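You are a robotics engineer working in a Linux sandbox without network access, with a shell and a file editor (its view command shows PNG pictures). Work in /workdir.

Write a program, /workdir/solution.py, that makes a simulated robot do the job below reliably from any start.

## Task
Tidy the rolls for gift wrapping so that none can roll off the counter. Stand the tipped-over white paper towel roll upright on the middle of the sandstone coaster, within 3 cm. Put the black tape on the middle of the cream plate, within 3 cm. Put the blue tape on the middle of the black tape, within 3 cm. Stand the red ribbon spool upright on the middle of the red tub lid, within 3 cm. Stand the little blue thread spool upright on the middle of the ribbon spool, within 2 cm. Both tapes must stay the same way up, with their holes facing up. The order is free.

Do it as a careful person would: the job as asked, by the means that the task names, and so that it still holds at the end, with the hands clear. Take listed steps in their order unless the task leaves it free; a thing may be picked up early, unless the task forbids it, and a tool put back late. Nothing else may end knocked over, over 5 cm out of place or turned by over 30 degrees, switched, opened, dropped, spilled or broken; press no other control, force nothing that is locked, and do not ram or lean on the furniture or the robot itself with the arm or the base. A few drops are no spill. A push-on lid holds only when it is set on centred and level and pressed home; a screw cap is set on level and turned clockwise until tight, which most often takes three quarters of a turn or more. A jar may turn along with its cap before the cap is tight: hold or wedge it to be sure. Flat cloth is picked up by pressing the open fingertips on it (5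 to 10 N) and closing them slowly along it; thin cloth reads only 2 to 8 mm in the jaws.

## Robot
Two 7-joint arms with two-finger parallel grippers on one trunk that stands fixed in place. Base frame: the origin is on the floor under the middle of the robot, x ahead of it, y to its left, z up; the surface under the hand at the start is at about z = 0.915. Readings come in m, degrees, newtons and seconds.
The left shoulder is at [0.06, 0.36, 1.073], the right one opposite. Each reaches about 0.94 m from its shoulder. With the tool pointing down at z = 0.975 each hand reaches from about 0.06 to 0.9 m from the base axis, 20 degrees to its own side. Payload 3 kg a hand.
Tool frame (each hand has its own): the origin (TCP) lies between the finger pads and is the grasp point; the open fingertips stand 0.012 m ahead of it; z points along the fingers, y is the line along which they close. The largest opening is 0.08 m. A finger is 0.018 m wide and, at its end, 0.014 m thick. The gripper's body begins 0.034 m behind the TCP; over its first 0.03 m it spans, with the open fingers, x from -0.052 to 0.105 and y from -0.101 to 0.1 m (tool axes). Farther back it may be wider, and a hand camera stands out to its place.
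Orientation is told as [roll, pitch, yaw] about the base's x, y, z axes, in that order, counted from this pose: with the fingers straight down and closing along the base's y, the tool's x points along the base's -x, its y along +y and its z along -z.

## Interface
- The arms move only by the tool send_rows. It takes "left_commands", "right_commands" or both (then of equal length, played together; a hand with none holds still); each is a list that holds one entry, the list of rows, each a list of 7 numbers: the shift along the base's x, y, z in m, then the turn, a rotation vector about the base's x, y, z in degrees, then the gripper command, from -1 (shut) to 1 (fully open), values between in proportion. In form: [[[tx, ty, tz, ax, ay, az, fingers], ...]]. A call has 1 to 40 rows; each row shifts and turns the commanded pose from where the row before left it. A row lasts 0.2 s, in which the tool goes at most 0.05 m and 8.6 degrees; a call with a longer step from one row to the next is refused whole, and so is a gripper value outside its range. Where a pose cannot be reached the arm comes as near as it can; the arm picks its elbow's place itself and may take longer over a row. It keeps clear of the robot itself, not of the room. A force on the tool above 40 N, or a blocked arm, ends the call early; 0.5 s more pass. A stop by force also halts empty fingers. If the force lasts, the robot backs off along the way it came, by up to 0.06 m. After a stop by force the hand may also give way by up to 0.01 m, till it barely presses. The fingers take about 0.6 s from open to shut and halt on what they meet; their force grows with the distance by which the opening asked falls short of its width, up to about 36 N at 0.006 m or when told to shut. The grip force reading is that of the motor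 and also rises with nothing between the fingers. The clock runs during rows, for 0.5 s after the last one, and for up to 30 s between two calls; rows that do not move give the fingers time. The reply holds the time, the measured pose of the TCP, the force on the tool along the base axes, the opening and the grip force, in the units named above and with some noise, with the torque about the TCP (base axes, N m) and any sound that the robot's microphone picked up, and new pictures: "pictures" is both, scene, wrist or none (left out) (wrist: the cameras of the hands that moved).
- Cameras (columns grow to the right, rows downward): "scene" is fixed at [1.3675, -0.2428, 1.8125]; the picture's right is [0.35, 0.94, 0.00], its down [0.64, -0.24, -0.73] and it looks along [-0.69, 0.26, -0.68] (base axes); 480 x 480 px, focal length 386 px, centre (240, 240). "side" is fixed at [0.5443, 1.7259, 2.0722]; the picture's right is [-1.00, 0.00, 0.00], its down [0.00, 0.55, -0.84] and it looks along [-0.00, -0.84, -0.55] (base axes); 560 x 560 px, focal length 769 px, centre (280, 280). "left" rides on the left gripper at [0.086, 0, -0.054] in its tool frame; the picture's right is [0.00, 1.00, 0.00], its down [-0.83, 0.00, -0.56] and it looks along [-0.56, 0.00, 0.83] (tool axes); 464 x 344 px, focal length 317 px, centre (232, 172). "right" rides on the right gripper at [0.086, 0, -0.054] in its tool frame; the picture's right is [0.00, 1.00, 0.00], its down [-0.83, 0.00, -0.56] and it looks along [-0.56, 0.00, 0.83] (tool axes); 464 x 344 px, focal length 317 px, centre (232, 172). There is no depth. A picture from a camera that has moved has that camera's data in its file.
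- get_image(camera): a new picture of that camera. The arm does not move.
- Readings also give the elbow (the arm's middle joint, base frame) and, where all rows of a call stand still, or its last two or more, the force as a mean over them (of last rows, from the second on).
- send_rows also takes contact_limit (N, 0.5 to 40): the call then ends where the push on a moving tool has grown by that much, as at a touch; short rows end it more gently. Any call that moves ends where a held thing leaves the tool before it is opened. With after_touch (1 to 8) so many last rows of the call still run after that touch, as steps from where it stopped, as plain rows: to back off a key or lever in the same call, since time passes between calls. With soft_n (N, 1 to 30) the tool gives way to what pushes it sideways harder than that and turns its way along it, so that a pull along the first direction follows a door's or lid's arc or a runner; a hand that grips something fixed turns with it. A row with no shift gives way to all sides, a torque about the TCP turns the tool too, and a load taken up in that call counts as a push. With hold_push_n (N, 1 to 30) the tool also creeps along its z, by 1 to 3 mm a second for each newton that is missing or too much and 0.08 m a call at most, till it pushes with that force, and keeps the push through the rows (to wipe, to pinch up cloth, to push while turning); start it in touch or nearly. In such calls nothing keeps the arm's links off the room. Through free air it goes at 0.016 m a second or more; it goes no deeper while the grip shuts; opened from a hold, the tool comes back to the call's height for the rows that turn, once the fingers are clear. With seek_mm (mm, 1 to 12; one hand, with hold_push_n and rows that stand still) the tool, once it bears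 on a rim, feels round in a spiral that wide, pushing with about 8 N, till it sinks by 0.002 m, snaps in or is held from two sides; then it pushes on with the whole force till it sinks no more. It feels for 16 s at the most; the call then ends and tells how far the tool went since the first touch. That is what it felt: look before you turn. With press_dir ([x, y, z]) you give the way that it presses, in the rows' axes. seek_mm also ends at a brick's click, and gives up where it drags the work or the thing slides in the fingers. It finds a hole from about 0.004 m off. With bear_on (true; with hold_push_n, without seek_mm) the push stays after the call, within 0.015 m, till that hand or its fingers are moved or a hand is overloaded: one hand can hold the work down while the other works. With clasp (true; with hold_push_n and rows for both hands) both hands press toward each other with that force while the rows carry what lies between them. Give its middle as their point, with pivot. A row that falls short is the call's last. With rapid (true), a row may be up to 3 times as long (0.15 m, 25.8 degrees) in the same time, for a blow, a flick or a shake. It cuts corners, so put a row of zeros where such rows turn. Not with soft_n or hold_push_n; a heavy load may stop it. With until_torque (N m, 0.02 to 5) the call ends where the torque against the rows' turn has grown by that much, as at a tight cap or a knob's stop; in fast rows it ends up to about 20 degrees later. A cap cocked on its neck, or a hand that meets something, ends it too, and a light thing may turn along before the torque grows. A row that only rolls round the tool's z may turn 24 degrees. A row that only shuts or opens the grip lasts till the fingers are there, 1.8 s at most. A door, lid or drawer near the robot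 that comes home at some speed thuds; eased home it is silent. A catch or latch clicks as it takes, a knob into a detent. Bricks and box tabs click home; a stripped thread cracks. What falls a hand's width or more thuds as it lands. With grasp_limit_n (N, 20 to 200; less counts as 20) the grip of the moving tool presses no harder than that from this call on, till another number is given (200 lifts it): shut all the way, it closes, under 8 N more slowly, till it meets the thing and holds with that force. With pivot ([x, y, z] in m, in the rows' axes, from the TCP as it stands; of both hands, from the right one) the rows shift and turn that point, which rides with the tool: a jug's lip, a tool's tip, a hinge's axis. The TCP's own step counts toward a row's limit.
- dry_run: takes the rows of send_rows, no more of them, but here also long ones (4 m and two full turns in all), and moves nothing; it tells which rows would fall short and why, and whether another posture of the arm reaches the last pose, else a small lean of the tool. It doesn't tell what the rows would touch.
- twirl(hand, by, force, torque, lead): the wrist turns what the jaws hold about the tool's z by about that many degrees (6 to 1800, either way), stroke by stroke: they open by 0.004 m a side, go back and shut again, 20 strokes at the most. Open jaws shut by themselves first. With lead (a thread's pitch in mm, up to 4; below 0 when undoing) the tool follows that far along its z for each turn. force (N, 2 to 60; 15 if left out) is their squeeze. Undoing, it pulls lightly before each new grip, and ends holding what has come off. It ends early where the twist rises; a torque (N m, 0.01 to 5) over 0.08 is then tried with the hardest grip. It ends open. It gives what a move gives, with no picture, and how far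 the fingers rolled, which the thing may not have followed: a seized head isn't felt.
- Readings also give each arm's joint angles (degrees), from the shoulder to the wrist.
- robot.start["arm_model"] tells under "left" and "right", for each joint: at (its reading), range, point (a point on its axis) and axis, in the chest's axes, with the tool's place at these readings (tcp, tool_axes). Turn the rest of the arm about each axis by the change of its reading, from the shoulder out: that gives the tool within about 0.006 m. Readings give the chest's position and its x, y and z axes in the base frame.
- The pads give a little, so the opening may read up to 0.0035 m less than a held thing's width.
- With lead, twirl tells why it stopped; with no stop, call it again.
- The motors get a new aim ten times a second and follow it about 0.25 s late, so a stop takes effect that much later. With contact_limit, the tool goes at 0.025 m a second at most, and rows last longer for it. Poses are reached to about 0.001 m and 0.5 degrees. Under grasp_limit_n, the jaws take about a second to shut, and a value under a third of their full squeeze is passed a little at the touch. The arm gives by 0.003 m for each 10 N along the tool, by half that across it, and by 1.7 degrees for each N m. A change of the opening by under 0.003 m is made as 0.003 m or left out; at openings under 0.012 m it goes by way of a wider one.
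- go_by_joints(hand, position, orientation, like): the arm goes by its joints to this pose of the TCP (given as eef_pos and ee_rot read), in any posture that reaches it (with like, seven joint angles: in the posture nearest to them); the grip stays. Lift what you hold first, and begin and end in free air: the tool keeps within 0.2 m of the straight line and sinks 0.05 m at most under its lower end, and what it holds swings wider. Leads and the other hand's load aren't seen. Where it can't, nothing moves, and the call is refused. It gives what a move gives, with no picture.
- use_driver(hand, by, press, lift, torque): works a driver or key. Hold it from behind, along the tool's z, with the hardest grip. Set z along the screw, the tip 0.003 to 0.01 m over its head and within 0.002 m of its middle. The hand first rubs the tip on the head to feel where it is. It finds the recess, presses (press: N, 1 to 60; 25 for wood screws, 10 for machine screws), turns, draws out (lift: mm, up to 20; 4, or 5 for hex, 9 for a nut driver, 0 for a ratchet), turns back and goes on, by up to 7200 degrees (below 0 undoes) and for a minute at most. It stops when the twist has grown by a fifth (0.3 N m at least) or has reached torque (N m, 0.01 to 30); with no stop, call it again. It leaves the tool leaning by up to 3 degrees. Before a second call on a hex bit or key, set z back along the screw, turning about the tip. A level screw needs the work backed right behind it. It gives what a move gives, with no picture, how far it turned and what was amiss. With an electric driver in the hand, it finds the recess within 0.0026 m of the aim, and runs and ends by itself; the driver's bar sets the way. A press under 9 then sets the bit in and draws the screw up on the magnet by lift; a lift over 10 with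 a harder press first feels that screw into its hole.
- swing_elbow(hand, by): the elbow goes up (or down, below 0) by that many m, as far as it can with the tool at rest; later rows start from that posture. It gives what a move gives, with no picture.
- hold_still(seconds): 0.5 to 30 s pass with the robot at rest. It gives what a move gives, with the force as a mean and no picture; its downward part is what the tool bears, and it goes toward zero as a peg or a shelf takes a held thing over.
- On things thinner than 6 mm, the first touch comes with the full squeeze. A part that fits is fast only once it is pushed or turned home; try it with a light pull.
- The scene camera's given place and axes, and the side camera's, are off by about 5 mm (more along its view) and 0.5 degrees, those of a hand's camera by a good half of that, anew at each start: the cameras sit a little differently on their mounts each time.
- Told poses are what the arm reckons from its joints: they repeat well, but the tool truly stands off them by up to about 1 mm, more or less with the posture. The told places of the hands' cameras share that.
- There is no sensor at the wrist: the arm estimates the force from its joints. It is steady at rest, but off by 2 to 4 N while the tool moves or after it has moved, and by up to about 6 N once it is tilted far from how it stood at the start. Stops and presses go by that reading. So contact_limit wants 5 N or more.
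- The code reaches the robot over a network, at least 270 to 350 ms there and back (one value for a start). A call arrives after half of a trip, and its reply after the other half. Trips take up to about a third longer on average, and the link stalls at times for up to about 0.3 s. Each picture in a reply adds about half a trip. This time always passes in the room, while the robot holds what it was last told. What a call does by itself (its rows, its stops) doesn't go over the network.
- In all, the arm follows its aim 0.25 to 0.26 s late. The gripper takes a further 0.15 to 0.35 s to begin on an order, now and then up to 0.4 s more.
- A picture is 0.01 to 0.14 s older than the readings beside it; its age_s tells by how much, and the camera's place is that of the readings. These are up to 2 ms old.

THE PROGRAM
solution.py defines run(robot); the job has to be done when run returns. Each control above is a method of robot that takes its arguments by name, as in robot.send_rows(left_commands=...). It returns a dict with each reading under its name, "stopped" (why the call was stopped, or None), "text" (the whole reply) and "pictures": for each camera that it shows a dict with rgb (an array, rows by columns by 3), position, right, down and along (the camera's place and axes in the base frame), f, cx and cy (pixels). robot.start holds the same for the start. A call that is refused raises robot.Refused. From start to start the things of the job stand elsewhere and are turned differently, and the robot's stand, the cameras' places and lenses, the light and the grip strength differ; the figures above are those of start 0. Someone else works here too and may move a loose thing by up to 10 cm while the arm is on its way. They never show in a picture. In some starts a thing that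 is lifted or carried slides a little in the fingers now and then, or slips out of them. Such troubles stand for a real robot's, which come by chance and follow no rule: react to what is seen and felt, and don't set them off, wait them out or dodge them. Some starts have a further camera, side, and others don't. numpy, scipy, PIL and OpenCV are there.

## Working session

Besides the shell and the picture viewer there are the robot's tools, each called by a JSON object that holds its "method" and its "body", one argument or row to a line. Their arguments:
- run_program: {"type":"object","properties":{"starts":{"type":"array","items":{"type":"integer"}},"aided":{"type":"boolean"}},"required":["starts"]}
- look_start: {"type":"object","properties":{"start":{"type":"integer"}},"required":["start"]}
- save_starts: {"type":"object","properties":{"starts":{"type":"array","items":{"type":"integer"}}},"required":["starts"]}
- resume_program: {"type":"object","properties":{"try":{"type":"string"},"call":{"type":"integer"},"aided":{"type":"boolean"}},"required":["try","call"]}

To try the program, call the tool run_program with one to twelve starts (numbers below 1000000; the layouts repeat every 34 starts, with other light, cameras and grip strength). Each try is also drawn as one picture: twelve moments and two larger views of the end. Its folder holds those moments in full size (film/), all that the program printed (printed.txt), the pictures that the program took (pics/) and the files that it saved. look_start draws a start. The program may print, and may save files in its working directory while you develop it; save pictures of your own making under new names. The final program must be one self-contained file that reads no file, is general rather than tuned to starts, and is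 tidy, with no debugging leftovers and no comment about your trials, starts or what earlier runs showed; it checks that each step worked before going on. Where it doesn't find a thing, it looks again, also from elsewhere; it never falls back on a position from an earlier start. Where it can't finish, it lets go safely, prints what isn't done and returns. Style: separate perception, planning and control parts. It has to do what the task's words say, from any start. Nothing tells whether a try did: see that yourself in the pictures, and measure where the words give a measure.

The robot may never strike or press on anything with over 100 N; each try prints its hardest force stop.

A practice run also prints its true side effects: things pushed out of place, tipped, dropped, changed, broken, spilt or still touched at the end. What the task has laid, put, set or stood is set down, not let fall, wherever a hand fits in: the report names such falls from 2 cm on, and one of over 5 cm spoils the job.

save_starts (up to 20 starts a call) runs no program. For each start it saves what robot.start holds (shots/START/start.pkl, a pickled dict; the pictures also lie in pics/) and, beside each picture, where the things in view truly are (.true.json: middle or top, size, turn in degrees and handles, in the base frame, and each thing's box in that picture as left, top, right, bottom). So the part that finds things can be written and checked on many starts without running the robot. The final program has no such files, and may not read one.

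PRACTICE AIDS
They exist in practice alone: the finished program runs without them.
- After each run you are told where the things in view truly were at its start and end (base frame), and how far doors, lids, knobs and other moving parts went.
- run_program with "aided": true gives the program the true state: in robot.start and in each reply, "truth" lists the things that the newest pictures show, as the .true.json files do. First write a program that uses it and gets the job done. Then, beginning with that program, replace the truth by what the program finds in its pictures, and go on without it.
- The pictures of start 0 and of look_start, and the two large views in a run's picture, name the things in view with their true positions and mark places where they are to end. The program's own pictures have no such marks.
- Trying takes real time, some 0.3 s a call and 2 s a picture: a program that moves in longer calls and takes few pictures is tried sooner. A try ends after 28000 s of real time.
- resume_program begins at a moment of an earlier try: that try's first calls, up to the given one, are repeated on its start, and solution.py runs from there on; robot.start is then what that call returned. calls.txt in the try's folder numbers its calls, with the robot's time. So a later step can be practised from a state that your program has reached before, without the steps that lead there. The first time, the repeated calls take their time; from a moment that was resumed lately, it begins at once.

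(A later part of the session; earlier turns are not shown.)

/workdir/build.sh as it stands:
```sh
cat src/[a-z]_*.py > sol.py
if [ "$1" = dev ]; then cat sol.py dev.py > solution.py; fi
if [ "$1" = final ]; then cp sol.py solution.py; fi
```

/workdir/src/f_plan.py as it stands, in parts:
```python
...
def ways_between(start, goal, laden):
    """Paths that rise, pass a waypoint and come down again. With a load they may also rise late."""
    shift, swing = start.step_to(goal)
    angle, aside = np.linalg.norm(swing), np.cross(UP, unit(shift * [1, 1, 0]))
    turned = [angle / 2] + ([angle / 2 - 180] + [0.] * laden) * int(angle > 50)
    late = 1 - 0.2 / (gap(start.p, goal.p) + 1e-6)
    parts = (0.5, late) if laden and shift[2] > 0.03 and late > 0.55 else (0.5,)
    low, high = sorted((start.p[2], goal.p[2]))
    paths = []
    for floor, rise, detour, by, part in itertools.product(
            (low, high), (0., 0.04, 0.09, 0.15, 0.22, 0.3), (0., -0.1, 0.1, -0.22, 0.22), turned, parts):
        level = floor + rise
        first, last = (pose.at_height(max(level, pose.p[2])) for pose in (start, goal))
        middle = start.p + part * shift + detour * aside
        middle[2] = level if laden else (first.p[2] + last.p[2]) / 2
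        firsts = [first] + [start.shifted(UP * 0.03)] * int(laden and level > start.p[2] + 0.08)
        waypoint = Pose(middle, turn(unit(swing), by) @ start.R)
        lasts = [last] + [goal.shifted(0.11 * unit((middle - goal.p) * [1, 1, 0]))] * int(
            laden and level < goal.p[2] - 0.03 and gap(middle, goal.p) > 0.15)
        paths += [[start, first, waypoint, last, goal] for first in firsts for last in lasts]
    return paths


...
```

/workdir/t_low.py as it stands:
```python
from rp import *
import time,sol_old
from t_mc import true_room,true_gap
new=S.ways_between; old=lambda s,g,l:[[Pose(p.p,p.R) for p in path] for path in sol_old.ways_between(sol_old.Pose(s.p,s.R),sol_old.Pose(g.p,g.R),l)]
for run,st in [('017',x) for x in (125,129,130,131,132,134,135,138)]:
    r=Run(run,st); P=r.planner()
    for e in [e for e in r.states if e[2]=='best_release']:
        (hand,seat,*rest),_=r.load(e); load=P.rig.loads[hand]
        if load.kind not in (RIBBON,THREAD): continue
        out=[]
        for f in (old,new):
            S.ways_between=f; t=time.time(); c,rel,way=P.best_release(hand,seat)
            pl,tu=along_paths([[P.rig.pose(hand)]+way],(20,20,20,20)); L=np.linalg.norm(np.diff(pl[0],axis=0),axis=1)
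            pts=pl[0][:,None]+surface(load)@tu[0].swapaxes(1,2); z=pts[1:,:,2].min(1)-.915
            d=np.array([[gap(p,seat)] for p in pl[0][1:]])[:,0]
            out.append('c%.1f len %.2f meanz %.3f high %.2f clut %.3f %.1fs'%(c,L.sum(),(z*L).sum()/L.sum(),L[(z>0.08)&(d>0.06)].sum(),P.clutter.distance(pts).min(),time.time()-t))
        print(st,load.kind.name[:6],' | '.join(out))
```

```bash
cd /workdir && for v in "0.22 0.15 40" "0.22 0.14 70"; do set -- $v; sed -i -E "s/late = 1 - [0-9.]+ \//late = 1 - $1 \//; s/goal.shifted\([0-9.]+ \* unit\(\(middle/goal.shifted($2 * unit((middle/; s/total \+= [0-9]+ \* np.sum\(fall/total += $3 * np.sum(fall/; s/gap\(middle, goal.p\) > 0.15/gap(middle, goal.p) > 0.18/; s/late > 0.55/late > 0.3/" src/f_plan.py; sh build.sh dev; echo $v; python3 t_low.py | cut -d'|' -f2 | paste - - ; done
```

```text
0.22 0.15 40
 c7.3 len 0.44 meanz 0.100 high 0.18 clut 0.096 7.1s	 c7.5 len 0.29 meanz 0.151 high 0.20 clut 0.121 1.2s
 c7.5 len 0.52 meanz 0.093 high 0.18 clut 0.116 6.9s	 c7.0 len 0.31 meanz 0.128 high 0.23 clut 0.099 1.1s
 c9.6 len 0.54 meanz 0.113 high 0.21 clut 0.157 7.7s	 c8.1 len 0.58 meanz 0.092 high 0.21 clut 0.087 6.3s
 c8.9 len 0.45 meanz 0.124 high 0.21 clut 0.171 2.4s	 c7.4 len 0.49 meanz 0.095 high 0.18 clut 0.094 6.0s
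 c9.1 len 0.49 meanz 0.118 high 0.22 clut 0.120 7.4s	 c8.3 len 0.54 meanz 0.093 high 0.20 clut 0.071 6.9s
 c8.9 len 0.36 meanz 0.155 high 0.27 clut 0.100 1.2s	 c6.9 len 0.46 meanz 0.098 high 0.18 clut 0.112 6.2s
 c8.9 len 0.54 meanz 0.113 high 0.22 clut 0.131 8.3s	 c6.8 len 0.38 meanz 0.109 high 0.18 clut 0.107 3.4s
 c8.1 len 0.45 meanz 0.125 high 0.22 clut 0.130 5.5s	 c7.6 len 0.51 meanz 0.094 high 0.19 clut 0.042 6.1s
 c9.8 len 0.59 meanz 0.109 high 0.23 clut 0.073 7.6s	
0.22 0.14 70
 c8.9 len 0.44 meanz 0.099 high 0.17 clut 0.096 7.0s	 c9.4 len 0.29 meanz 0.151 high 0.20 clut 0.121 1.2s
 c9.2 len 0.52 meanz 0.092 high 0.18 clut 0.116 7.1s	 c8.7 len 0.31 meanz 0.128 high 0.23 clut 0.099 1.1s
 c11.7 len 0.53 meanz 0.111 high 0.21 clut 0.157 7.3s	 c10.0 len 0.57 meanz 0.091 high 0.20 clut 0.087 6.0s
 c10.9 len 0.45 meanz 0.122 high 0.21 clut 0.171 2.6s	 c9.1 len 0.49 meanz 0.094 high 0.17 clut 0.094 6.2s
 c11.1 len 0.48 meanz 0.117 high 0.21 clut 0.120 6.9s	 c10.1 len 0.54 meanz 0.092 high 0.19 clut 0.071 6.2s
 c11.2 len 0.36 meanz 0.155 high 0.27 clut 0.100 1.1s	 c8.5 len 0.45 meanz 0.097 high 0.18 clut 0.112 5.6s
 c11.0 len 0.53 meanz 0.111 high 0.21 clut 0.131 7.0s	 c8.3 len 0.38 meanz 0.107 high 0.17 clut 0.107 3.1s
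 c10.1 len 0.44 meanz 0.123 high 0.21 clut 0.130 5.3s	 c9.2 len 0.50 meanz 0.093 high 0.18 clut 0.042 6.0s
 c12.0 len 0.58 meanz 0.108 high 0.23 clut 0.073 7.3s	
```

```bash
cd /workdir && sed -i -E "s/goal.shifted\(0.14 \* unit/goal.shifted(0.15 * unit/; s/total \+= 70 \* np.sum\(fall/total += 40 * np.sum(fall/" src/f_plan.py && sh build.sh dev && sed -n '/^def ways_between/,/^def facing/p' src/f_plan.py; cat src/e_arm.py; awk 'length>110' sol.py
```

```text
def ways_between(start, goal, laden):
    """Paths that rise, pass a waypoint and come down again. With a load they may also rise late."""
    shift, swing = start.step_to(goal)
    angle, aside = np.linalg.norm(swing), np.cross(UP, unit(shift * [1, 1, 0]))
    turned = [angle / 2] + ([angle / 2 - 180] + [0.] * laden) * int(angle > 50)
    late = 1 - 0.22 / (gap(start.p, goal.p) + 1e-6)
    parts = (0.5, late) if laden and shift[2] > 0.03 and late > 0.3 else (0.5,)
    low, high = sorted((start.p[2], goal.p[2]))
    paths = []
    for floor, rise, detour, by, part in itertools.product(
            (low, high), (0., 0.04, 0.09, 0.15, 0.22, 0.3), (0., -0.1, 0.1, -0.22, 0.22), turned, parts):
        level = floor + rise
        first, last = (pose.at_height(max(level, pose.p[2])) for pose in (start, goal))
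        middle = start.p + part * shift + detour * aside
        middle[2] = level if laden else (first.p[2] + last.p[2]) / 2
        firsts = [first] + [start.shifted(UP * 0.03)] * int(laden and level > start.p[2] + 0.08)
        waypoint = Pose(middle, turn(unit(swing), by) @ start.R)
        lasts = [last] + [goal.shifted(0.15 * unit((middle - goal.p) * [1, 1, 0]))] * int(
            laden and level < goal.p[2] - 0.03 and gap(middle, goal.p) > 0.18)
        paths += [[start, first, waypoint, last, goal] for first in firsts for last in lasts]
    return paths


def facing(hand, point):


# ======================================================================================
# Planning: the arm and the room round it
# ======================================================================================

FULL_OPENING = 0.08
CAMERA_PLACE = np.array([0.086, 0., -0.054])
CAMERA_LEAN = 34.

# Balls (x, y, z, radius) in the tool frame that cover the palm, the camera and the last links.
HAND_BALLS = np.array(
    [[0, y, z, 0.031] for y in (-0.075, -0.038, 0, 0.038, 0.075) for z in (-0.064, -0.088)]
    + [[0, y, -0.048, 0.018] for y in (-0.09, 0.09)]
    + [[0, y, -0.135, 0.03] for y in (-0.07, 0.07)]
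    + [[0, 0, z, 0.048] for z in (-0.135, -0.175, -0.215, -0.26)]
    + [[0.094, 0, -0.065, 0.025], [0.055, 0, -0.085, 0.022], [-0.038, 0, -0.062, 0.022]])
# Balls (back from the wrist, sideways along its axis, radius) that cover the forearm.
FOREARM_BALLS = ((0, 0.015, 0.056), (0, -0.075, 0.056), (0.07, -0.085, 0.04), (0.12, -0.075, 0.04),
                 (0.17, -0.045, 0.052), (0.23, 0, 0.063), (0.29, 0, 0.063), (0.34, 0, 0.063))


def finger_balls(opening):
    return np.array([[0, side * (opening / 2 + out), z, radius] for side in (-1, 1)
                     for out, z, radius in ((0.007, 0.002, 0.011), (0.013, -0.022, 0.014))])


class Arm:
    """One arm's kinematics, for many postures at once. Joint angles are in radians."""

    def __init__(self, model, chest, chest_axes):
        self.at, self.limits = np.radians(model['at']), np.radians(model['range'])
        self.points = np.array(model['point']) @ chest_axes + chest
        self.axes = unit(np.array(model['axis']) @ chest_axes)
        self.tcp = np.array(model['tcp']) @ chest_axes + chest
        self.tool = Rotation.from_matrix((np.array(model['tool_axes']) @ chest_axes).T).as_matrix()
        self.shoulder = self.points[1]
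        self.mirror = np.sign(self.axes[4] @ (self.points[3] - self.points[4]))
        self.skews = np.array([np.cross(np.eye(3), axis) for axis in self.axes])

    def forward(self, q):
        """The TCP's places, the tool's axes, and a point on and the direction of each joint."""
        angles = (q - self.at)[..., None, None]
        turns = np.eye(3) + np.sin(angles) * self.skews + (1 - np.cos(angles)) * (self.skews @ self.skews)
        R, shift = np.broadcast_to(np.eye(3), turns[:, 0].shape), 0
        points, axes = np.empty((2, len(q), 7, 3))
        for j in range(7):
            points[:, j], axes[:, j] = R @ self.points[j] + shift, R @ self.axes[j]
            R = R @ turns[:, j]
            shift = points[:, j] - R @ self.points[j]
        return R @ self.tcp + shift, R @ self.tool, points, axes

    def follow(self, q, places, turns):
        """The postures along paths of the tool, by least joint motion, and how far each misses."""
        postures, misses = [], []
        for place, axes_wanted in zip(places.swapaxes(0, 1), turns.swapaxes(0, 1)):
            for attempt in range(3):
                p, R, points, axes = self.forward(q)
                error = np.c_[place - p, 0.15 * np.cross(R, axes_wanted, axis=1).sum(axis=2)]
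                if attempt < 2:
                    J = np.concatenate([np.cross(axes, p[:, None] - points), 0.3 * axes], axis=2)
                    pull = np.linalg.solve(J.swapaxes(1, 2) @ J + 1e-4 * np.eye(6), error[..., None])
                    q = q + np.clip((J @ pull)[..., 0], -0.6, 0.6)
            postures.append(q)
            misses.append(np.linalg.norm(error, axis=1))
        return np.stack(postures, axis=1), np.stack(misses, axis=1)

    def strain(self, q):
        """The cost of postures near a joint's limit or near full stretch."""
        room = np.degrees(np.minimum(q - self.limits[:, 0], self.limits[:, 1] - q))
        room[..., 3] = np.minimum(room[..., 3], np.degrees(q[..., 3]) - 28)
        beyond = 2 - room.min(axis=-1)
        return 6 * np.sum(np.maximum(0, 1 - room / 14) ** 2, axis=-1) + (BARRED + 50 * beyond) * (beyond > 0)

    def balls(self, q, opening):
        """The centres (postures by balls by 3) and radii of balls that cover the arm and the hand."""
        p, R, points, axes = self.forward(q)
        tool = np.r_[finger_balls(opening), HAND_BALLS]
        shoulder, upper, elbow, wrist = (points[:, j] for j in (1, 2, 3, 4))
        arm = [((shoulder + upper) / 2, 0.07), (upper, 0.07)]
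        arm += [(elbow + side * axes[:, 3], 0.064) for side in (-0.05, 0.05)]
        arm += [(wrist + self.mirror * (back * axes[:, 4] + side * axes[:, 5]), radius)
                for back, side, radius in FOREARM_BALLS]
        centres = np.concatenate([p[:, None] + tool[:, :3] @ R.swapaxes(1, 2),
                                  np.stack([centre for centre, _ in arm], axis=1)], axis=1)
        return centres, np.r_[tool[:, 3], [radius for _, radius in arm]]


def distance_from(thing, points):
    """How far the points are from the thing; below zero inside it. The lid includes its tub."""
    centre, radius, half = thing.centre, thing.kind.radius, thing.kind.height / 2
    if thing.kind is LID:
        centre, radius, half = centre - UP * TUB_HEIGHT / 2, 1.2 * radius, half + TUB_HEIGHT / 2
    offsets = points - centre
    along = offsets @ thing.axis
    out = np.sqrt(np.maximum(dot(offsets, offsets) - along ** 2, 0)) - radius
    along = np.abs(along) - half
    return np.hypot(np.maximum(out, 0), np.maximum(along, 0)) + np.minimum(np.maximum(out, along), 0)


class Clutter:
    """Distances from what the relief holds."""

    def __init__(self, relief):
        self.relief, cell = relief, relief.grid.cell
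        taken = np.arange(0.5, 42)[None, None] * cell < relief.heights[..., None]
        outside, inside = ndimage.distance_transform_edt(~taken), ndimage.distance_transform_edt(taken)
        self.field = ((outside - inside + taken - 0.5) * cell).astype(np.float32)

    def distance(self, points):
        grid = self.relief.grid
        index = np.concatenate([grid.index(points), (points[..., 2:] - COUNTER_Z) / grid.cell - 0.5], -1)
        return ndimage.map_coordinates(self.field, np.moveaxis(index, -1, 0), order=1, mode='nearest')

    def height(self, points):
        index = np.moveaxis(self.relief.grid.index(points), -1, 0)
        return ndimage.map_coordinates(self.relief.heights, index, order=0, mode='nearest')


def closeness(gaps, wanted, weight, least):
    """The cost of coming nearer than wanted; nearer than `least` is barred."""
    gaps = gaps.min(axis=-1)
    return weight * np.maximum(0, 1 - gaps / wanted) ** 2 + BARRED * (gaps < least)


def near_arm(points, radii, centres, sizes):
    """The cost of having balls near to those of the other arm."""
    gaps = [(np.sqrt(dot(points - centre, points - centre)) - radii).min(axis=-1) - size
            for centre, size in zip(centres, sizes)]
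    return closeness(np.stack(gaps, axis=-1), 0.14, 20, 0.04)
```

{"method": "run_program", "body": {
  "starts": [133,129,141,142,143,144,145,146,147,148,149,150],
  "aided": true
}}

```text
start 133: the program ran to its end; ended at 414 s after 219 calls; force stops 0; side effects: thread spool tipped; picture: runs/018_start133/film.png
truly, at the start (base frame, m): paper towel roll middle [0.819, -0.428, 0.951], turned 76.0 degrees; sandstone coaster middle [0.624, -0.19, 0.918], turned 154.0 degrees; duct tape middle [0.39, -0.291, 0.939], turned -124.0 degrees; side plate middle [0.375, 0.03, 0.924], turned -2.0 degrees; masking tape middle [0.625, 0.19, 0.927], turned -54.0 degrees; ribbon spool middle [0.433, 0.393, 0.935], turned -47.0 degrees; food tub lid middle [0.821, 0.477, 1.013], turned -148.0 degrees; thread spool middle [0.319, 0.535, 0.931], turned -15.0 degrees; gift box lid middle [0.642, 0.009, 1.174], turned -72.0 degrees; pink gift box middle [0.642, 0.009, 1.118], turned -72.0 degrees; gift box lid middle [0.638, 0.005, 1.038], turned -81.0 degrees; pink gift box middle [0.638, 0.005, 0.981], turned -81.0 degrees; cake candles pack middle [0.806, -0.04, 1.008], turned -84.0 degrees; balloons pack middle [0.82, 0.22, 1.024], turned -100.0 degrees; treat bags pack middle [0.855, -0.07, 1.02], turned -76.0 degrees; ribbed tumbler middle [0.6, -0.438, 0.989], turned -14.0 degrees
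truly, at the end (base frame, m): paper towel roll middle [0.622, -0.19, 1.062], turned 15.0 degrees; sandstone coaster middle [0.624, -0.19, 0.918], turned 154.0 degrees; duct tape middle [0.377, 0.029, 0.946], turned -124.0 degrees; side plate middle [0.375, 0.03, 0.924], turned -2.0 degrees; masking tape middle [0.378, 0.029, 0.982], turned -38.0 degrees; ribbon spool middle [0.822, 0.477, 1.038], turned -122.0 degrees; food tub lid middle [0.821, 0.477, 1.013], turned -148.0 degrees; thread spool middle [0.821, 0.476, 1.074], turned 162.0 degrees; ribbed tumbler middle [0.355, -0.735, 1.001], turned -47.0 degrees; ribbed tumbler middle [0.6, -0.438, 0.989], turned -14.0 degrees
236 s: the thread spool slipped
Done: the black tape upright on the middle of the plate
Done: the blue tape upright on the middle of the black tape
Done: the ribbon spool upright on the middle of the tub lid
Done: the thread spool upright on the middle of the ribbon spool
Done: the paper towel roll upright on the middle of the coaster

start 129: the program ran to its end; ended at 387 s after 198 calls; force stops 0; side effects: none; picture: runs/018_start129/film.png
truly, at the start (base frame, m): paper towel roll middle [0.819, -0.378, 0.951], turned 76.0 degrees; sandstone coaster middle [0.631, -0.096, 0.918], turned 116.0 degrees; duct tape middle [0.439, -0.141, 0.939], turned -63.0 degrees; side plate middle [0.458, 0.1, 0.924], turned -178.0 degrees; masking tape middle [0.584, 0.384, 0.927], turned -139.0 degrees; ribbon spool middle [0.341, 0.407, 0.935], turned -42.0 degrees; food tub lid middle [0.792, 0.535, 1.013], turned -158.0 degrees; thread spool middle [0.341, 0.542, 0.931], turned -154.0 degrees; gift box lid middle [0.642, 0.059, 1.174], turned -72.0 degrees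; pink gift box middle [0.642, 0.059, 1.118], turned -72.0 degrees; gift box lid middle [0.638, 0.055, 1.038], turned -81.0 degrees; pink gift box middle [0.638, 0.055, 0.981], turned -81.0 degrees; cake candles pack middle [0.806, 0.01, 1.008], turned -84.0 degrees; treat bags pack middle [0.855, -0.02, 1.02], turned -76.0 degrees; food tub middle [0.792, 0.535, 0.961], turned -158.0 degrees; ribbed tumbler middle [0.6, -0.388, 0.989], turned -14.0 degrees
truly, at the end (base frame, m): paper towel roll middle [0.636, -0.088, 1.062], turned 44.0 degrees; sandstone coaster middle [0.631, -0.096, 0.918], turned 116.0 degrees; duct tape middle [0.459, 0.1, 0.945], turned -15.0 degrees; side plate middle [0.458, 0.1, 0.924], turned -178.0 degrees; masking tape middle [0.46, 0.1, 0.982], turned -171.0 degrees; ribbon spool middle [0.794, 0.536, 1.038], turned -132.0 degrees; food tub lid middle [0.792, 0.535, 1.013], turned -158.0 degrees; thread spool middle [0.795, 0.537, 1.074], turned 116.0 degrees; ribbed tumbler middle [0.355, -0.685, 1.001], turned -47.0 degrees; ribbed tumbler middle [0.6, -0.388, 0.989], turned -14.0 degrees
truly, parts that move: outlet test button slides from 0 (shut) to 2 (open) mm: -0 at the start, -0 to -0 on the way, -0 at the end; outlet reset button slides from 0 (shut) to 4 (open) mm: 0 at the start, 0 to 0 on the way, 0 at the end
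Done: the black tape upright on the middle of the plate
Done: the blue tape upright on the middle of the black tape
Done: the ribbon spool upright on the middle of the tub lid
Done: the thread spool upright on the middle of the ribbon spool
Done: the paper towel roll upright on the middle of the coaster

start 141: the program ran to its end; ended at 460 s after 220 calls; force stops 0; side effects: none; picture: runs/018_start141/film.png
truly, at the start (base frame, m): paper towel roll middle [0.819, -0.478, 0.951], turned 76.0 degrees; sandstone coaster middle [0.515, -0.194, 0.918], turned -167.0 degrees; duct tape middle [0.404, -0.334, 0.939], turned -91.0 degrees; side plate middle [0.404, 0.061, 0.924], turned 136.0 degrees; masking tape middle [0.641, 0.2, 0.927], turned 84.0 degrees; ribbon spool middle [0.473, 0.379, 0.935], turned 175.0 degrees; food tub lid middle [0.719, 0.434, 1.013], turned -145.0 degrees; thread spool middle [0.327, 0.398, 0.931], turned -22.0 degrees; gift box lid middle [0.642, -0.041, 1.174], turned -72.0 degrees; pink gift box middle [0.642, -0.041, 1.118], turned -72.0 degrees; gift box lid middle [0.638, -0.045, 1.038], turned -81.0 degrees; pink gift box middle [0.638, -0.045, 0.981], turned -81.0 degrees; cake candles pack middle [0.806, -0.09, 1.008], turned -84.0 degrees; food tub middle [0.719, 0.434, 0.961], turned -145.0 degrees; treat bags pack middle [0.855, -0.12, 1.02], turned -76.0 degrees; streamers pack middle [0.857, 0.04, 1.036], turned -90.0 degrees
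truly, at the end (base frame, m): paper towel roll middle [0.516, -0.191, 1.062], turned 44.0 degrees; sandstone coaster middle [0.515, -0.194, 0.918], turned -167.0 degrees; duct tape middle [0.404, 0.062, 0.946], turned -26.0 degrees; side plate middle [0.404, 0.061, 0.924], turned 136.0 degrees; masking tape middle [0.406, 0.062, 0.982], turned 55.0 degrees; ribbon spool middle [0.72, 0.434, 1.038], turned 175.0 degrees; food tub lid middle [0.719, 0.434, 1.013], turned -145.0 degrees; thread spool middle [0.72, 0.433, 1.074], turned 7.0 degrees; ribbed tumbler middle [0.6, -0.488, 0.989], turned -14.0 degrees
240 s: the thread spool slipped
Done: the black tape upright on the middle of the plate
Done: the blue tape upright on the middle of the black tape
Done: the ribbon spool upright on the middle of the tub lid
Done: the thread spool upright on the middle of the ribbon spool
Done: the paper towel roll upright on the middle of the coaster

start 142: the program ran to its end; ended at 369 s after 199 calls; force stops 0; side effects: none; picture: runs/018_start142/film.png
truly, at the start (base frame, m): paper towel roll middle [0.819, -0.378, 0.951], turned 76.0 degrees; sandstone coaster middle [0.799, -0.228, 0.918], turned 165.0 degrees; duct tape middle [0.443, -0.241, 0.939], turned -155.0 degrees; side plate middle [0.388, 0.152, 0.924], turned -169.0 degrees; masking tape middle [0.598, 0.265, 0.927], turned -90.0 degrees; ribbon spool middle [0.55, 0.454, 0.935], turned -138.0 degrees; food tub lid middle [0.832, 0.563, 1.013], turned 135.0 degrees; thread spool middle [0.319, 0.645, 0.931], turned 53.0 degrees; gift box lid middle [0.642, 0.059, 1.174], turned -72.0 degrees; pink gift box middle [0.642, 0.059, 1.118], turned -72.0 degrees; gift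 box lid middle [0.638, 0.055, 1.038], turned -81.0 degrees; pink gift box middle [0.638, 0.055, 0.981], turned -81.0 degrees; cake candles pack middle [0.806, 0.01, 1.008], turned -84.0 degrees; balloons pack middle [0.82, 0.27, 1.024], turned -100.0 degrees; treat bags pack middle [0.855, -0.02, 1.02], turned -76.0 degrees; ribbed tumbler middle [0.6, -0.388, 0.989], turned -14.0 degrees
truly, at the end (base frame, m): paper towel roll middle [0.79, -0.226, 1.062], turned 54.0 degrees; sandstone coaster middle [0.799, -0.228, 0.918], turned 165.0 degrees; duct tape middle [0.388, 0.153, 0.945], turned -92.0 degrees; side plate middle [0.388, 0.152, 0.924], turned -169.0 degrees; masking tape middle [0.391, 0.155, 0.982], turned -119.0 degrees; ribbon spool middle [0.834, 0.563, 1.038], turned -124.0 degrees; food tub lid middle [0.832, 0.563, 1.013], turned 135.0 degrees; thread spool middle [0.832, 0.564, 1.074], turned -68.0 degrees; ribbed tumbler middle [0.355, -0.685, 1.001], turned -47.0 degrees; ribbed tumbler middle [0.6, -0.388, 0.989], turned -14.0 degrees
truly, parts that move: outlet test button slides from 0 (shut) to 2 (open) mm: -0 at the start, -0 to -0 on the way, -0 at the end; outlet reset button slides from 0 (shut) to 4 (open) mm: 0 at the start, 0 to 0 on the way, 0 at the end
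Done: the black tape upright on the middle of the plate
Done: the blue tape upright on the middle of the black tape
Done: the ribbon spool upright on the middle of the tub lid
Done: the thread spool upright on the middle of the ribbon spool
Done: the paper towel roll upright on the middle of the coaster

start 143: the program ran to its end; ended at 412 s after 200 calls; force stops 0; side effects: none; picture: runs/018_start143/film.png
truly, at the start (base frame, m): paper towel roll middle [0.819, -0.428, 0.951], turned 76.0 degrees; sandstone coaster middle [0.542, -0.288, 0.918], turned 59.0 degrees; duct tape middle [0.345, -0.141, 0.939], turned -83.0 degrees; side plate middle [0.381, 0.098, 0.924], turned -80.0 degrees; masking tape middle [0.532, 0.321, 0.927], turned -137.0 degrees; ribbon spool middle [0.361, 0.4, 0.935], turned -1.0 degrees; food tub lid middle [0.762, 0.519, 1.013], turned 105.0 degrees; thread spool middle [0.335, 0.5, 0.931], turned -173.0 degrees; gift box lid middle [0.642, 0.009, 1.174], turned -72.0 degrees; pink gift box middle [0.642, 0.009, 1.118], turned -72.0 degrees; gift box lid middle [0.638, 0.005, 1.038], turned -81.0 degrees; pink gift box middle [0.638, 0.005, 0.981], turned -81.0 degrees; cake candles pack middle [0.806, -0.04, 1.008], turned -84.0 degrees; treat bags pack middle [0.855, -0.07, 1.02], turned -76.0 degrees; streamers pack middle [0.857, 0.091, 1.036], turned -90.0 degrees
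truly, at the end (base frame, m): paper towel roll middle [0.541, -0.287, 1.062], turned -61.0 degrees; sandstone coaster middle [0.542, -0.288, 0.918], turned 59.0 degrees; duct tape middle [0.381, 0.098, 0.945], turned -22.0 degrees; side plate middle [0.381, 0.098, 0.924], turned -80.0 degrees; masking tape middle [0.382, 0.096, 0.982], turned -165.0 degrees; ribbon spool middle [0.763, 0.519, 1.038], turned -77.0 degrees; food tub lid middle [0.762, 0.519, 1.013], turned 105.0 degrees; thread spool middle [0.763, 0.52, 1.074], turned 98.0 degrees; ribbed tumbler middle [0.355, -0.735, 1.001], turned -47.0 degrees; ribbed tumbler middle [0.6, -0.438, 0.989], turned -14.0 degrees
Done: the black tape upright on the middle of the plate
Done: the blue tape upright on the middle of the black tape
Done: the ribbon spool upright on the middle of the tub lid
Done: the thread spool upright on the middle of the ribbon spool
Done: the paper towel roll upright on the middle of the coaster

start 144: the program ran to its end; ended at 407 s after 198 calls; force stops 0; side effects: none; picture: runs/018_start144/film.png
truly, at the start (base frame, m): paper towel roll middle [0.819, -0.378, 0.951], turned 76.0 degrees; sandstone coaster middle [0.545, -0.198, 0.918], turned 112.0 degrees; duct tape middle [0.36, -0.131, 0.939], turned -112.0 degrees; side plate middle [0.416, 0.138, 0.924], turned 90.0 degrees; masking tape middle [0.566, 0.336, 0.927], turned -126.0 degrees; ribbon spool middle [0.458, 0.486, 0.935], turned -129.0 degrees; food tub lid middle [0.77, 0.576, 1.013], turned 128.0 degrees; thread spool middle [0.331, 0.447, 0.931], turned -16.0 degrees; gift box lid middle [0.642, 0.059, 1.174], turned -72.0 degrees; pink gift box middle [0.642, 0.059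, 1.118], turned -72.0 degrees; gift box lid middle [0.638, 0.055, 1.038], turned -81.0 degrees; pink gift box middle [0.638, 0.055, 0.981], turned -81.0 degrees; cake candles pack middle [0.806, 0.01, 1.008], turned -84.0 degrees; treat bags pack middle [0.855, -0.02, 1.02], turned -76.0 degrees; ribbed tumbler middle [0.6, -0.388, 0.989], turned -14.0 degrees; streamers pack middle [0.857, 0.141, 1.036], turned -90.0 degrees
truly, at the end (base frame, m): paper towel roll middle [0.542, -0.198, 1.062], turned 4.0 degrees; sandstone coaster middle [0.545, -0.198, 0.918], turned 112.0 degrees; duct tape middle [0.416, 0.138, 0.945], turned -51.0 degrees; side plate middle [0.416, 0.138, 0.924], turned 90.0 degrees; masking tape middle [0.416, 0.138, 0.982], turned -156.0 degrees; ribbon spool middle [0.771, 0.576, 1.038], turned -128.0 degrees; food tub lid middle [0.77, 0.576, 1.013], turned 128.0 degrees; thread spool middle [0.771, 0.574, 1.074], turned -107.0 degrees; ribbed tumbler middle [0.355, -0.685, 1.001], turned -47.0 degrees; ribbed tumbler middle [0.6, -0.388, 0.989], turned -14.0 degrees
truly, parts that move: outlet test button slides from 0 (shut) to 2 (open) mm: -0 at the start, -0 to -0 on the way, -0 at the end; outlet reset button slides from 0 (shut) to 4 (open) mm: 0 at the start, 0 to 0 on the way, 0 at the end
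Done: the black tape upright on the middle of the plate
Done: the blue tape upright on the middle of the black tape
Done: the ribbon spool upright on the middle of the tub lid
Done: the thread spool upright on the middle of the ribbon spool
Done: the paper towel roll upright on the middle of the coaster

start 145: the program ran to its end; ended at 408 s after 213 calls; force stops 0; side effects: none; picture: runs/018_start145/film.png
truly, at the start (base frame, m): paper towel roll middle [0.819, -0.478, 0.951], turned 76.0 degrees; sandstone coaster middle [0.643, -0.316, 0.918], turned -130.0 degrees; duct tape middle [0.417, -0.271, 0.939], turned 0.0 degrees; side plate middle [0.41, -0.021, 0.924], turned -28.0 degrees; masking tape middle [0.61, 0.219, 0.927], turned -169.0 degrees; ribbon spool middle [0.419, 0.448, 0.935], turned 84.0 degrees; food tub lid middle [0.857, 0.405, 1.013], turned -47.0 degrees; thread spool middle [0.483, 0.373, 0.931], turned -17.0 degrees; gift box lid middle [0.642, -0.041, 1.174], turned -72.0 degrees; pink gift box middle [0.642, -0.041, 1.118], turned -72.0 degrees; gift box lid middle [0.638, -0.045, 1.038], turned -81.0 degrees; pink gift box middle [0.638, -0.045, 0.981], turned -81.0 degrees; cake candles pack middle [0.806, -0.09, 1.008], turned -84.0 degrees; treat bags pack middle [0.855, -0.12, 1.02], turned -76.0 degrees; ribbed tumbler middle [0.6, -0.488, 0.989], turned -14.0 degrees; balloons pack middle [0.82, 0.17, 1.024], turned -100.0 degrees
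truly, at the end (base frame, m): paper towel roll middle [0.643, -0.319, 1.062], turned -30.0 degrees; sandstone coaster middle [0.643, -0.316, 0.918], turned -130.0 degrees; duct tape middle [0.41, -0.024, 0.946], turned 33.0 degrees; side plate middle [0.41, -0.021, 0.924], turned -27.0 degrees; masking tape middle [0.408, -0.022, 0.982], turned 156.0 degrees; ribbon spool middle [0.859, 0.406, 1.038], turned 113.0 degrees; food tub lid middle [0.857, 0.405, 1.013], turned -47.0 degrees; thread spool middle [0.866, 0.397, 1.074], turned 103.0 degrees; ribbed tumbler middle [0.6, -0.488, 0.989], turned -14.0 degrees
65 s: the black tape is not where it was
Done: the black tape upright on the middle of the plate
Done: the blue tape upright on the middle of the black tape
Done: the ribbon spool upright on the middle of the tub lid
Done: the thread spool upright on the middle of the ribbon spool
Done: the paper towel roll upright on the middle of the coaster

start 146: the program ran to its end; ended at 411 s after 198 calls; force stops 0; side effects: none; picture: runs/018_start146/film.png
truly, at the start (base frame, m): paper towel roll middle [0.869, -0.478, 0.951], turned 76.0 degrees; sandstone coaster middle [0.454, -0.432, 0.918], turned 100.0 degrees; duct tape middle [0.411, -0.185, 0.939], turned 161.0 degrees; side plate middle [0.444, 0.008, 0.924], turned 177.0 degrees; masking tape middle [0.607, 0.197, 0.927], turned 83.0 degrees; ribbon spool middle [0.534, 0.479, 0.935], turned -120.0 degrees; food tub lid middle [0.889, 0.431, 1.013], turned -151.0 degrees; thread spool middle [0.408, 0.323, 0.931], turned 6.0 degrees; gift box lid middle [0.692, -0.041, 1.174], turned -72.0 degrees; pink gift box middle [0.692, -0.041, 1.118], turned -72.0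 degrees; gift box lid middle [0.688, -0.045, 1.038], turned -81.0 degrees; pink gift box middle [0.688, -0.045, 0.981], turned -81.0 degrees; cake candles pack middle [0.856, -0.09, 1.008], turned -84.0 degrees; treat bags pack middle [0.905, -0.12, 1.02], turned -76.0 degrees; streamers pack middle [0.907, 0.04, 1.036], turned -90.0 degrees
truly, at the end (base frame, m): paper towel roll middle [0.455, -0.433, 1.062], turned 29.0 degrees; sandstone coaster middle [0.454, -0.432, 0.918], turned 100.0 degrees; duct tape middle [0.443, 0.01, 0.946], turned -135.0 degrees; side plate middle [0.444, 0.008, 0.924], turned 177.0 degrees; masking tape middle [0.443, 0.011, 0.982], turned 65.0 degrees; ribbon spool middle [0.889, 0.43, 1.038], turned -135.0 degrees; food tub lid middle [0.889, 0.431, 1.013], turned -151.0 degrees; thread spool middle [0.889, 0.431, 1.074], turned 110.0 degrees
Done: the black tape upright on the middle of the plate
Done: the blue tape upright on the middle of the black tape
Done: the ribbon spool upright on the middle of the tub lid
Done: the thread spool upright on the middle of the ribbon spool
Done: the paper towel roll upright on the middle of the coaster

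start 147: the program ran to its end; ended at 426 s after 210 calls; force stops 0; side effects: none; picture: runs/018_start147/film.png
truly, at the start (base frame, m): paper towel roll middle [0.819, -0.478, 0.951], turned 76.0 degrees; sandstone coaster middle [0.617, -0.292, 0.918], turned 129.0 degrees; duct tape middle [0.371, -0.238, 0.939], turned -38.0 degrees; side plate middle [0.394, -0.016, 0.924], turned -176.0 degrees; masking tape middle [0.514, 0.204, 0.927], turned 92.0 degrees; ribbon spool middle [0.401, 0.396, 0.935], turned -132.0 degrees; food tub lid middle [0.849, 0.493, 1.013], turned 46.0 degrees; thread spool middle [0.518, 0.449, 0.931], turned 1.0 degrees; gift box lid middle [0.642, -0.041, 1.174], turned -72.0 degrees; pink gift box middle [0.642, -0.041, 1.118], turned -72.0 degrees; gift box lid middle [0.638, -0.045, 1.038], turned -81.0 degrees; pink gift box middle [0.638, -0.045, 0.981], turned -81.0 degrees; cake candles pack middle [0.806, -0.09, 1.008], turned -84.0 degrees; ribbed tumbler middle [0.6, -0.488, 0.989], turned -14.0 degrees; treat bags pack middle [0.855, -0.12, 1.02], turned -76.0 degrees; paper straws pack middle [0.92, -0.105, 1.041], turned -94.0 degrees
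truly, at the end (base frame, m): paper towel roll middle [0.614, -0.292, 1.062], turned 14.0 degrees; sandstone coaster middle [0.617, -0.292, 0.918], turned 129.0 degrees; duct tape middle [0.395, -0.016, 0.945], turned 5.0 degrees; side plate middle [0.394, -0.016, 0.924], turned -176.0 degrees; masking tape middle [0.394, -0.017, 0.982], turned 77.0 degrees; ribbon spool middle [0.85, 0.492, 1.038], turned 123.0 degrees; food tub lid middle [0.849, 0.493, 1.013], turned 46.0 degrees; thread spool middle [0.849, 0.492, 1.074], turned -103.0 degrees; ribbed tumbler middle [0.6, -0.488, 0.989], turned -14.0 degrees
236 s: the thread spool is not where it was
Done: the black tape upright on the middle of the plate
Done: the blue tape upright on the middle of the black tape
Done: the ribbon spool upright on the middle of the tub lid
Done: the thread spool upright on the middle of the ribbon spool
Done: the paper towel roll upright on the middle of the coaster

start 148: the program ran to its end; ended at 428 s after 222 calls; force stops 0; side effects: none; picture: runs/018_start148/film.png
truly, at the start (base frame, m): paper towel roll middle [0.819, -0.428, 0.951], turned 76.0 degrees; sandstone coaster middle [0.564, -0.188, 0.918], turned -147.0 degrees; duct tape middle [0.407, -0.327, 0.939], turned -160.0 degrees; side plate middle [0.391, 0.077, 0.924], turned 99.0 degrees; masking tape middle [0.529, 0.291, 0.927], turned 52.0 degrees; ribbon spool middle [0.401, 0.264, 0.935], turned -85.0 degrees; food tub lid middle [0.762, 0.533, 1.013], turned -74.0 degrees; thread spool middle [0.615, 0.456, 0.931], turned 47.0 degrees; gift box lid middle [0.642, 0.009, 1.174], turned -72.0 degrees; pink gift box middle [0.642, 0.009, 1.118], turned -72.0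 degrees; gift box lid middle [0.638, 0.005, 1.038], turned -81.0 degrees; pink gift box middle [0.638, 0.005, 0.981], turned -81.0 degrees; cake candles pack middle [0.806, -0.04, 1.008], turned -84.0 degrees; treat bags pack middle [0.855, -0.07, 1.02], turned -76.0 degrees; ribbed tumbler middle [0.6, -0.438, 0.989], turned -14.0 degrees; paper straws pack middle [0.92, -0.055, 1.041], turned -94.0 degrees
truly, at the end (base frame, m): paper towel roll middle [0.565, -0.189, 1.062], turned 29.0 degrees; sandstone coaster middle [0.564, -0.188, 0.918], turned -147.0 degrees; duct tape middle [0.391, 0.078, 0.946], turned -84.0 degrees; side plate middle [0.391, 0.077, 0.924], turned 99.0 degrees; masking tape middle [0.394, 0.08, 0.982], turned 21.0 degrees; ribbon spool middle [0.763, 0.534, 1.038], turned -71.0 degrees; food tub lid middle [0.762, 0.533, 1.013], turned -74.0 degrees; thread spool middle [0.763, 0.535, 1.074], turned 47.0 degrees; ribbed tumbler middle [0.355, -0.735, 1.001], turned -47.0 degrees; ribbed tumbler middle [0.6, -0.438, 0.989], turned -14.0 degrees
301 s: the paper towel roll slipped
Done: the black tape upright on the middle of the plate
Done: the blue tape upright on the middle of the black tape
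Done: the ribbon spool upright on the middle of the tub lid
Done: the thread spool upright on the middle of the ribbon spool
Done: the paper towel roll upright on the middle of the coaster

start 149: the program ran to its end; ended at 401 s after 198 calls; force stops 0; side effects: none; picture: runs/018_start149/film.png
truly, at the start (base frame, m): paper towel roll middle [0.819, -0.478, 0.951], turned 76.0 degrees; sandstone coaster middle [0.627, -0.23, 0.918], turned 0.0 degrees; duct tape middle [0.402, -0.377, 0.939], turned -119.0 degrees; side plate middle [0.425, 0.007, 0.924], turned 155.0 degrees; masking tape middle [0.519, 0.306, 0.927], turned 2.0 degrees; ribbon spool middle [0.393, 0.5, 0.935], turned -23.0 degrees; food tub lid middle [0.842, 0.405, 1.013], turned -147.0 degrees; thread spool middle [0.394, 0.308, 0.931], turned -83.0 degrees; gift box lid middle [0.642, -0.041, 1.174], turned -72.0 degrees; pink gift box middle [0.642, -0.041, 1.118], turned -72.0 degrees; gift box lid middle [0.638, -0.045, 1.038], turned -81.0 degrees; pink gift box middle [0.638, -0.045, 0.981], turned -81.0 degrees; cake candles pack middle [0.806, -0.09, 1.008], turned -84.0 degrees; treat bags pack middle [0.855, -0.12, 1.02], turned -76.0 degrees; streamers pack middle [0.857, 0.04, 1.036], turned -90.0 degrees; paper straws pack middle [0.92, -0.105, 1.041], turned -94.0 degrees
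truly, at the end (base frame, m): paper towel roll middle [0.623, -0.231, 1.062], turned 15.0 degrees; sandstone coaster middle [0.627, -0.23, 0.918], turned 0.0 degrees; duct tape middle [0.424, 0.007, 0.945], turned -135.0 degrees; side plate middle [0.425, 0.007, 0.924], turned 155.0 degrees; masking tape middle [0.424, 0.007, 0.982], turned -42.0 degrees; ribbon spool middle [0.841, 0.404, 1.038], turned 97.0 degrees; food tub lid middle [0.842, 0.405, 1.013], turned -147.0 degrees; thread spool middle [0.841, 0.405, 1.074], turned 6.0 degrees; ribbed tumbler middle [0.6, -0.488, 0.989], turned -14.0 degrees
Done: the black tape upright on the middle of the plate
Done: the blue tape upright on the middle of the black tape
Done: the ribbon spool upright on the middle of the tub lid
Done: the thread spool upright on the middle of the ribbon spool
Done: the paper towel roll upright on the middle of the coaster

start 150: the program ran to its end; ended at 438 s after 213 calls; force stops 0; side effects: none; picture: runs/018_start150/film.png
truly, at the start (base frame, m): paper towel roll middle [0.769, -0.378, 0.951], turned 76.0 degrees; sandstone coaster middle [0.501, -0.181, 0.918], turned -78.0 degrees; duct tape middle [0.325, -0.151, 0.939], turned 109.0 degrees; side plate middle [0.337, 0.111, 0.924], turned -74.0 degrees; masking tape middle [0.493, 0.324, 0.927], turned 180.0 degrees; ribbon spool middle [0.517, 0.459, 0.935], turned -122.0 degrees; food tub lid middle [0.769, 0.54, 1.013], turned 125.0 degrees; thread spool middle [0.32, 0.618, 0.931], turned -9.0 degrees; gift box lid middle [0.592, 0.059, 1.174], turned -72.0 degrees; pink gift box middle [0.592, 0.059, 1.118], turned -72.0 degrees; gift box lid middle [0.588, 0.055, 1.038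], turned -81.0 degrees; pink gift box middle [0.588, 0.055, 0.981], turned -81.0 degrees; balloons pack middle [0.77, 0.27, 1.024], turned -100.0 degrees; cake candles pack middle [0.756, 0.01, 1.008], turned -84.0 degrees; food tub middle [0.769, 0.54, 0.961], turned 125.0 degrees; treat bags pack middle [0.805, -0.02, 1.02], turned -76.0 degrees
truly, at the end (base frame, m): paper towel roll middle [0.501, -0.182, 1.062], turned -46.0 degrees; sandstone coaster middle [0.501, -0.181, 0.918], turned -78.0 degrees; duct tape middle [0.338, 0.11, 0.946], turned -179.0 degrees; side plate middle [0.337, 0.111, 0.924], turned -74.0 degrees; masking tape middle [0.339, 0.11, 0.982], turned 150.0 degrees; ribbon spool middle [0.769, 0.541, 1.038], turned -152.0 degrees; food tub lid middle [0.769, 0.54, 1.013], turned 125.0 degrees; thread spool middle [0.769, 0.54, 1.074], turned -10.0 degrees; ribbed tumbler middle [0.305, -0.685, 1.001], turned -47.0 degrees; ribbed tumbler middle [0.55, -0.388, 0.989], turned -14.0 degrees
truly, parts that move: outlet reset button slides from 0 (shut) to 4 (open) mm: 0 at the start, 0 to 0 on the way, 0 at the end
68 s: the black tape is not where it was
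Done: the black tape upright on the middle of the plate
Done: the blue tape upright on the middle of the black tape
Done: the ribbon spool upright on the middle of the tub lid
Done: the thread spool upright on the middle of the ribbon spool
Done: the paper towel roll upright on the middle of the coaster
```

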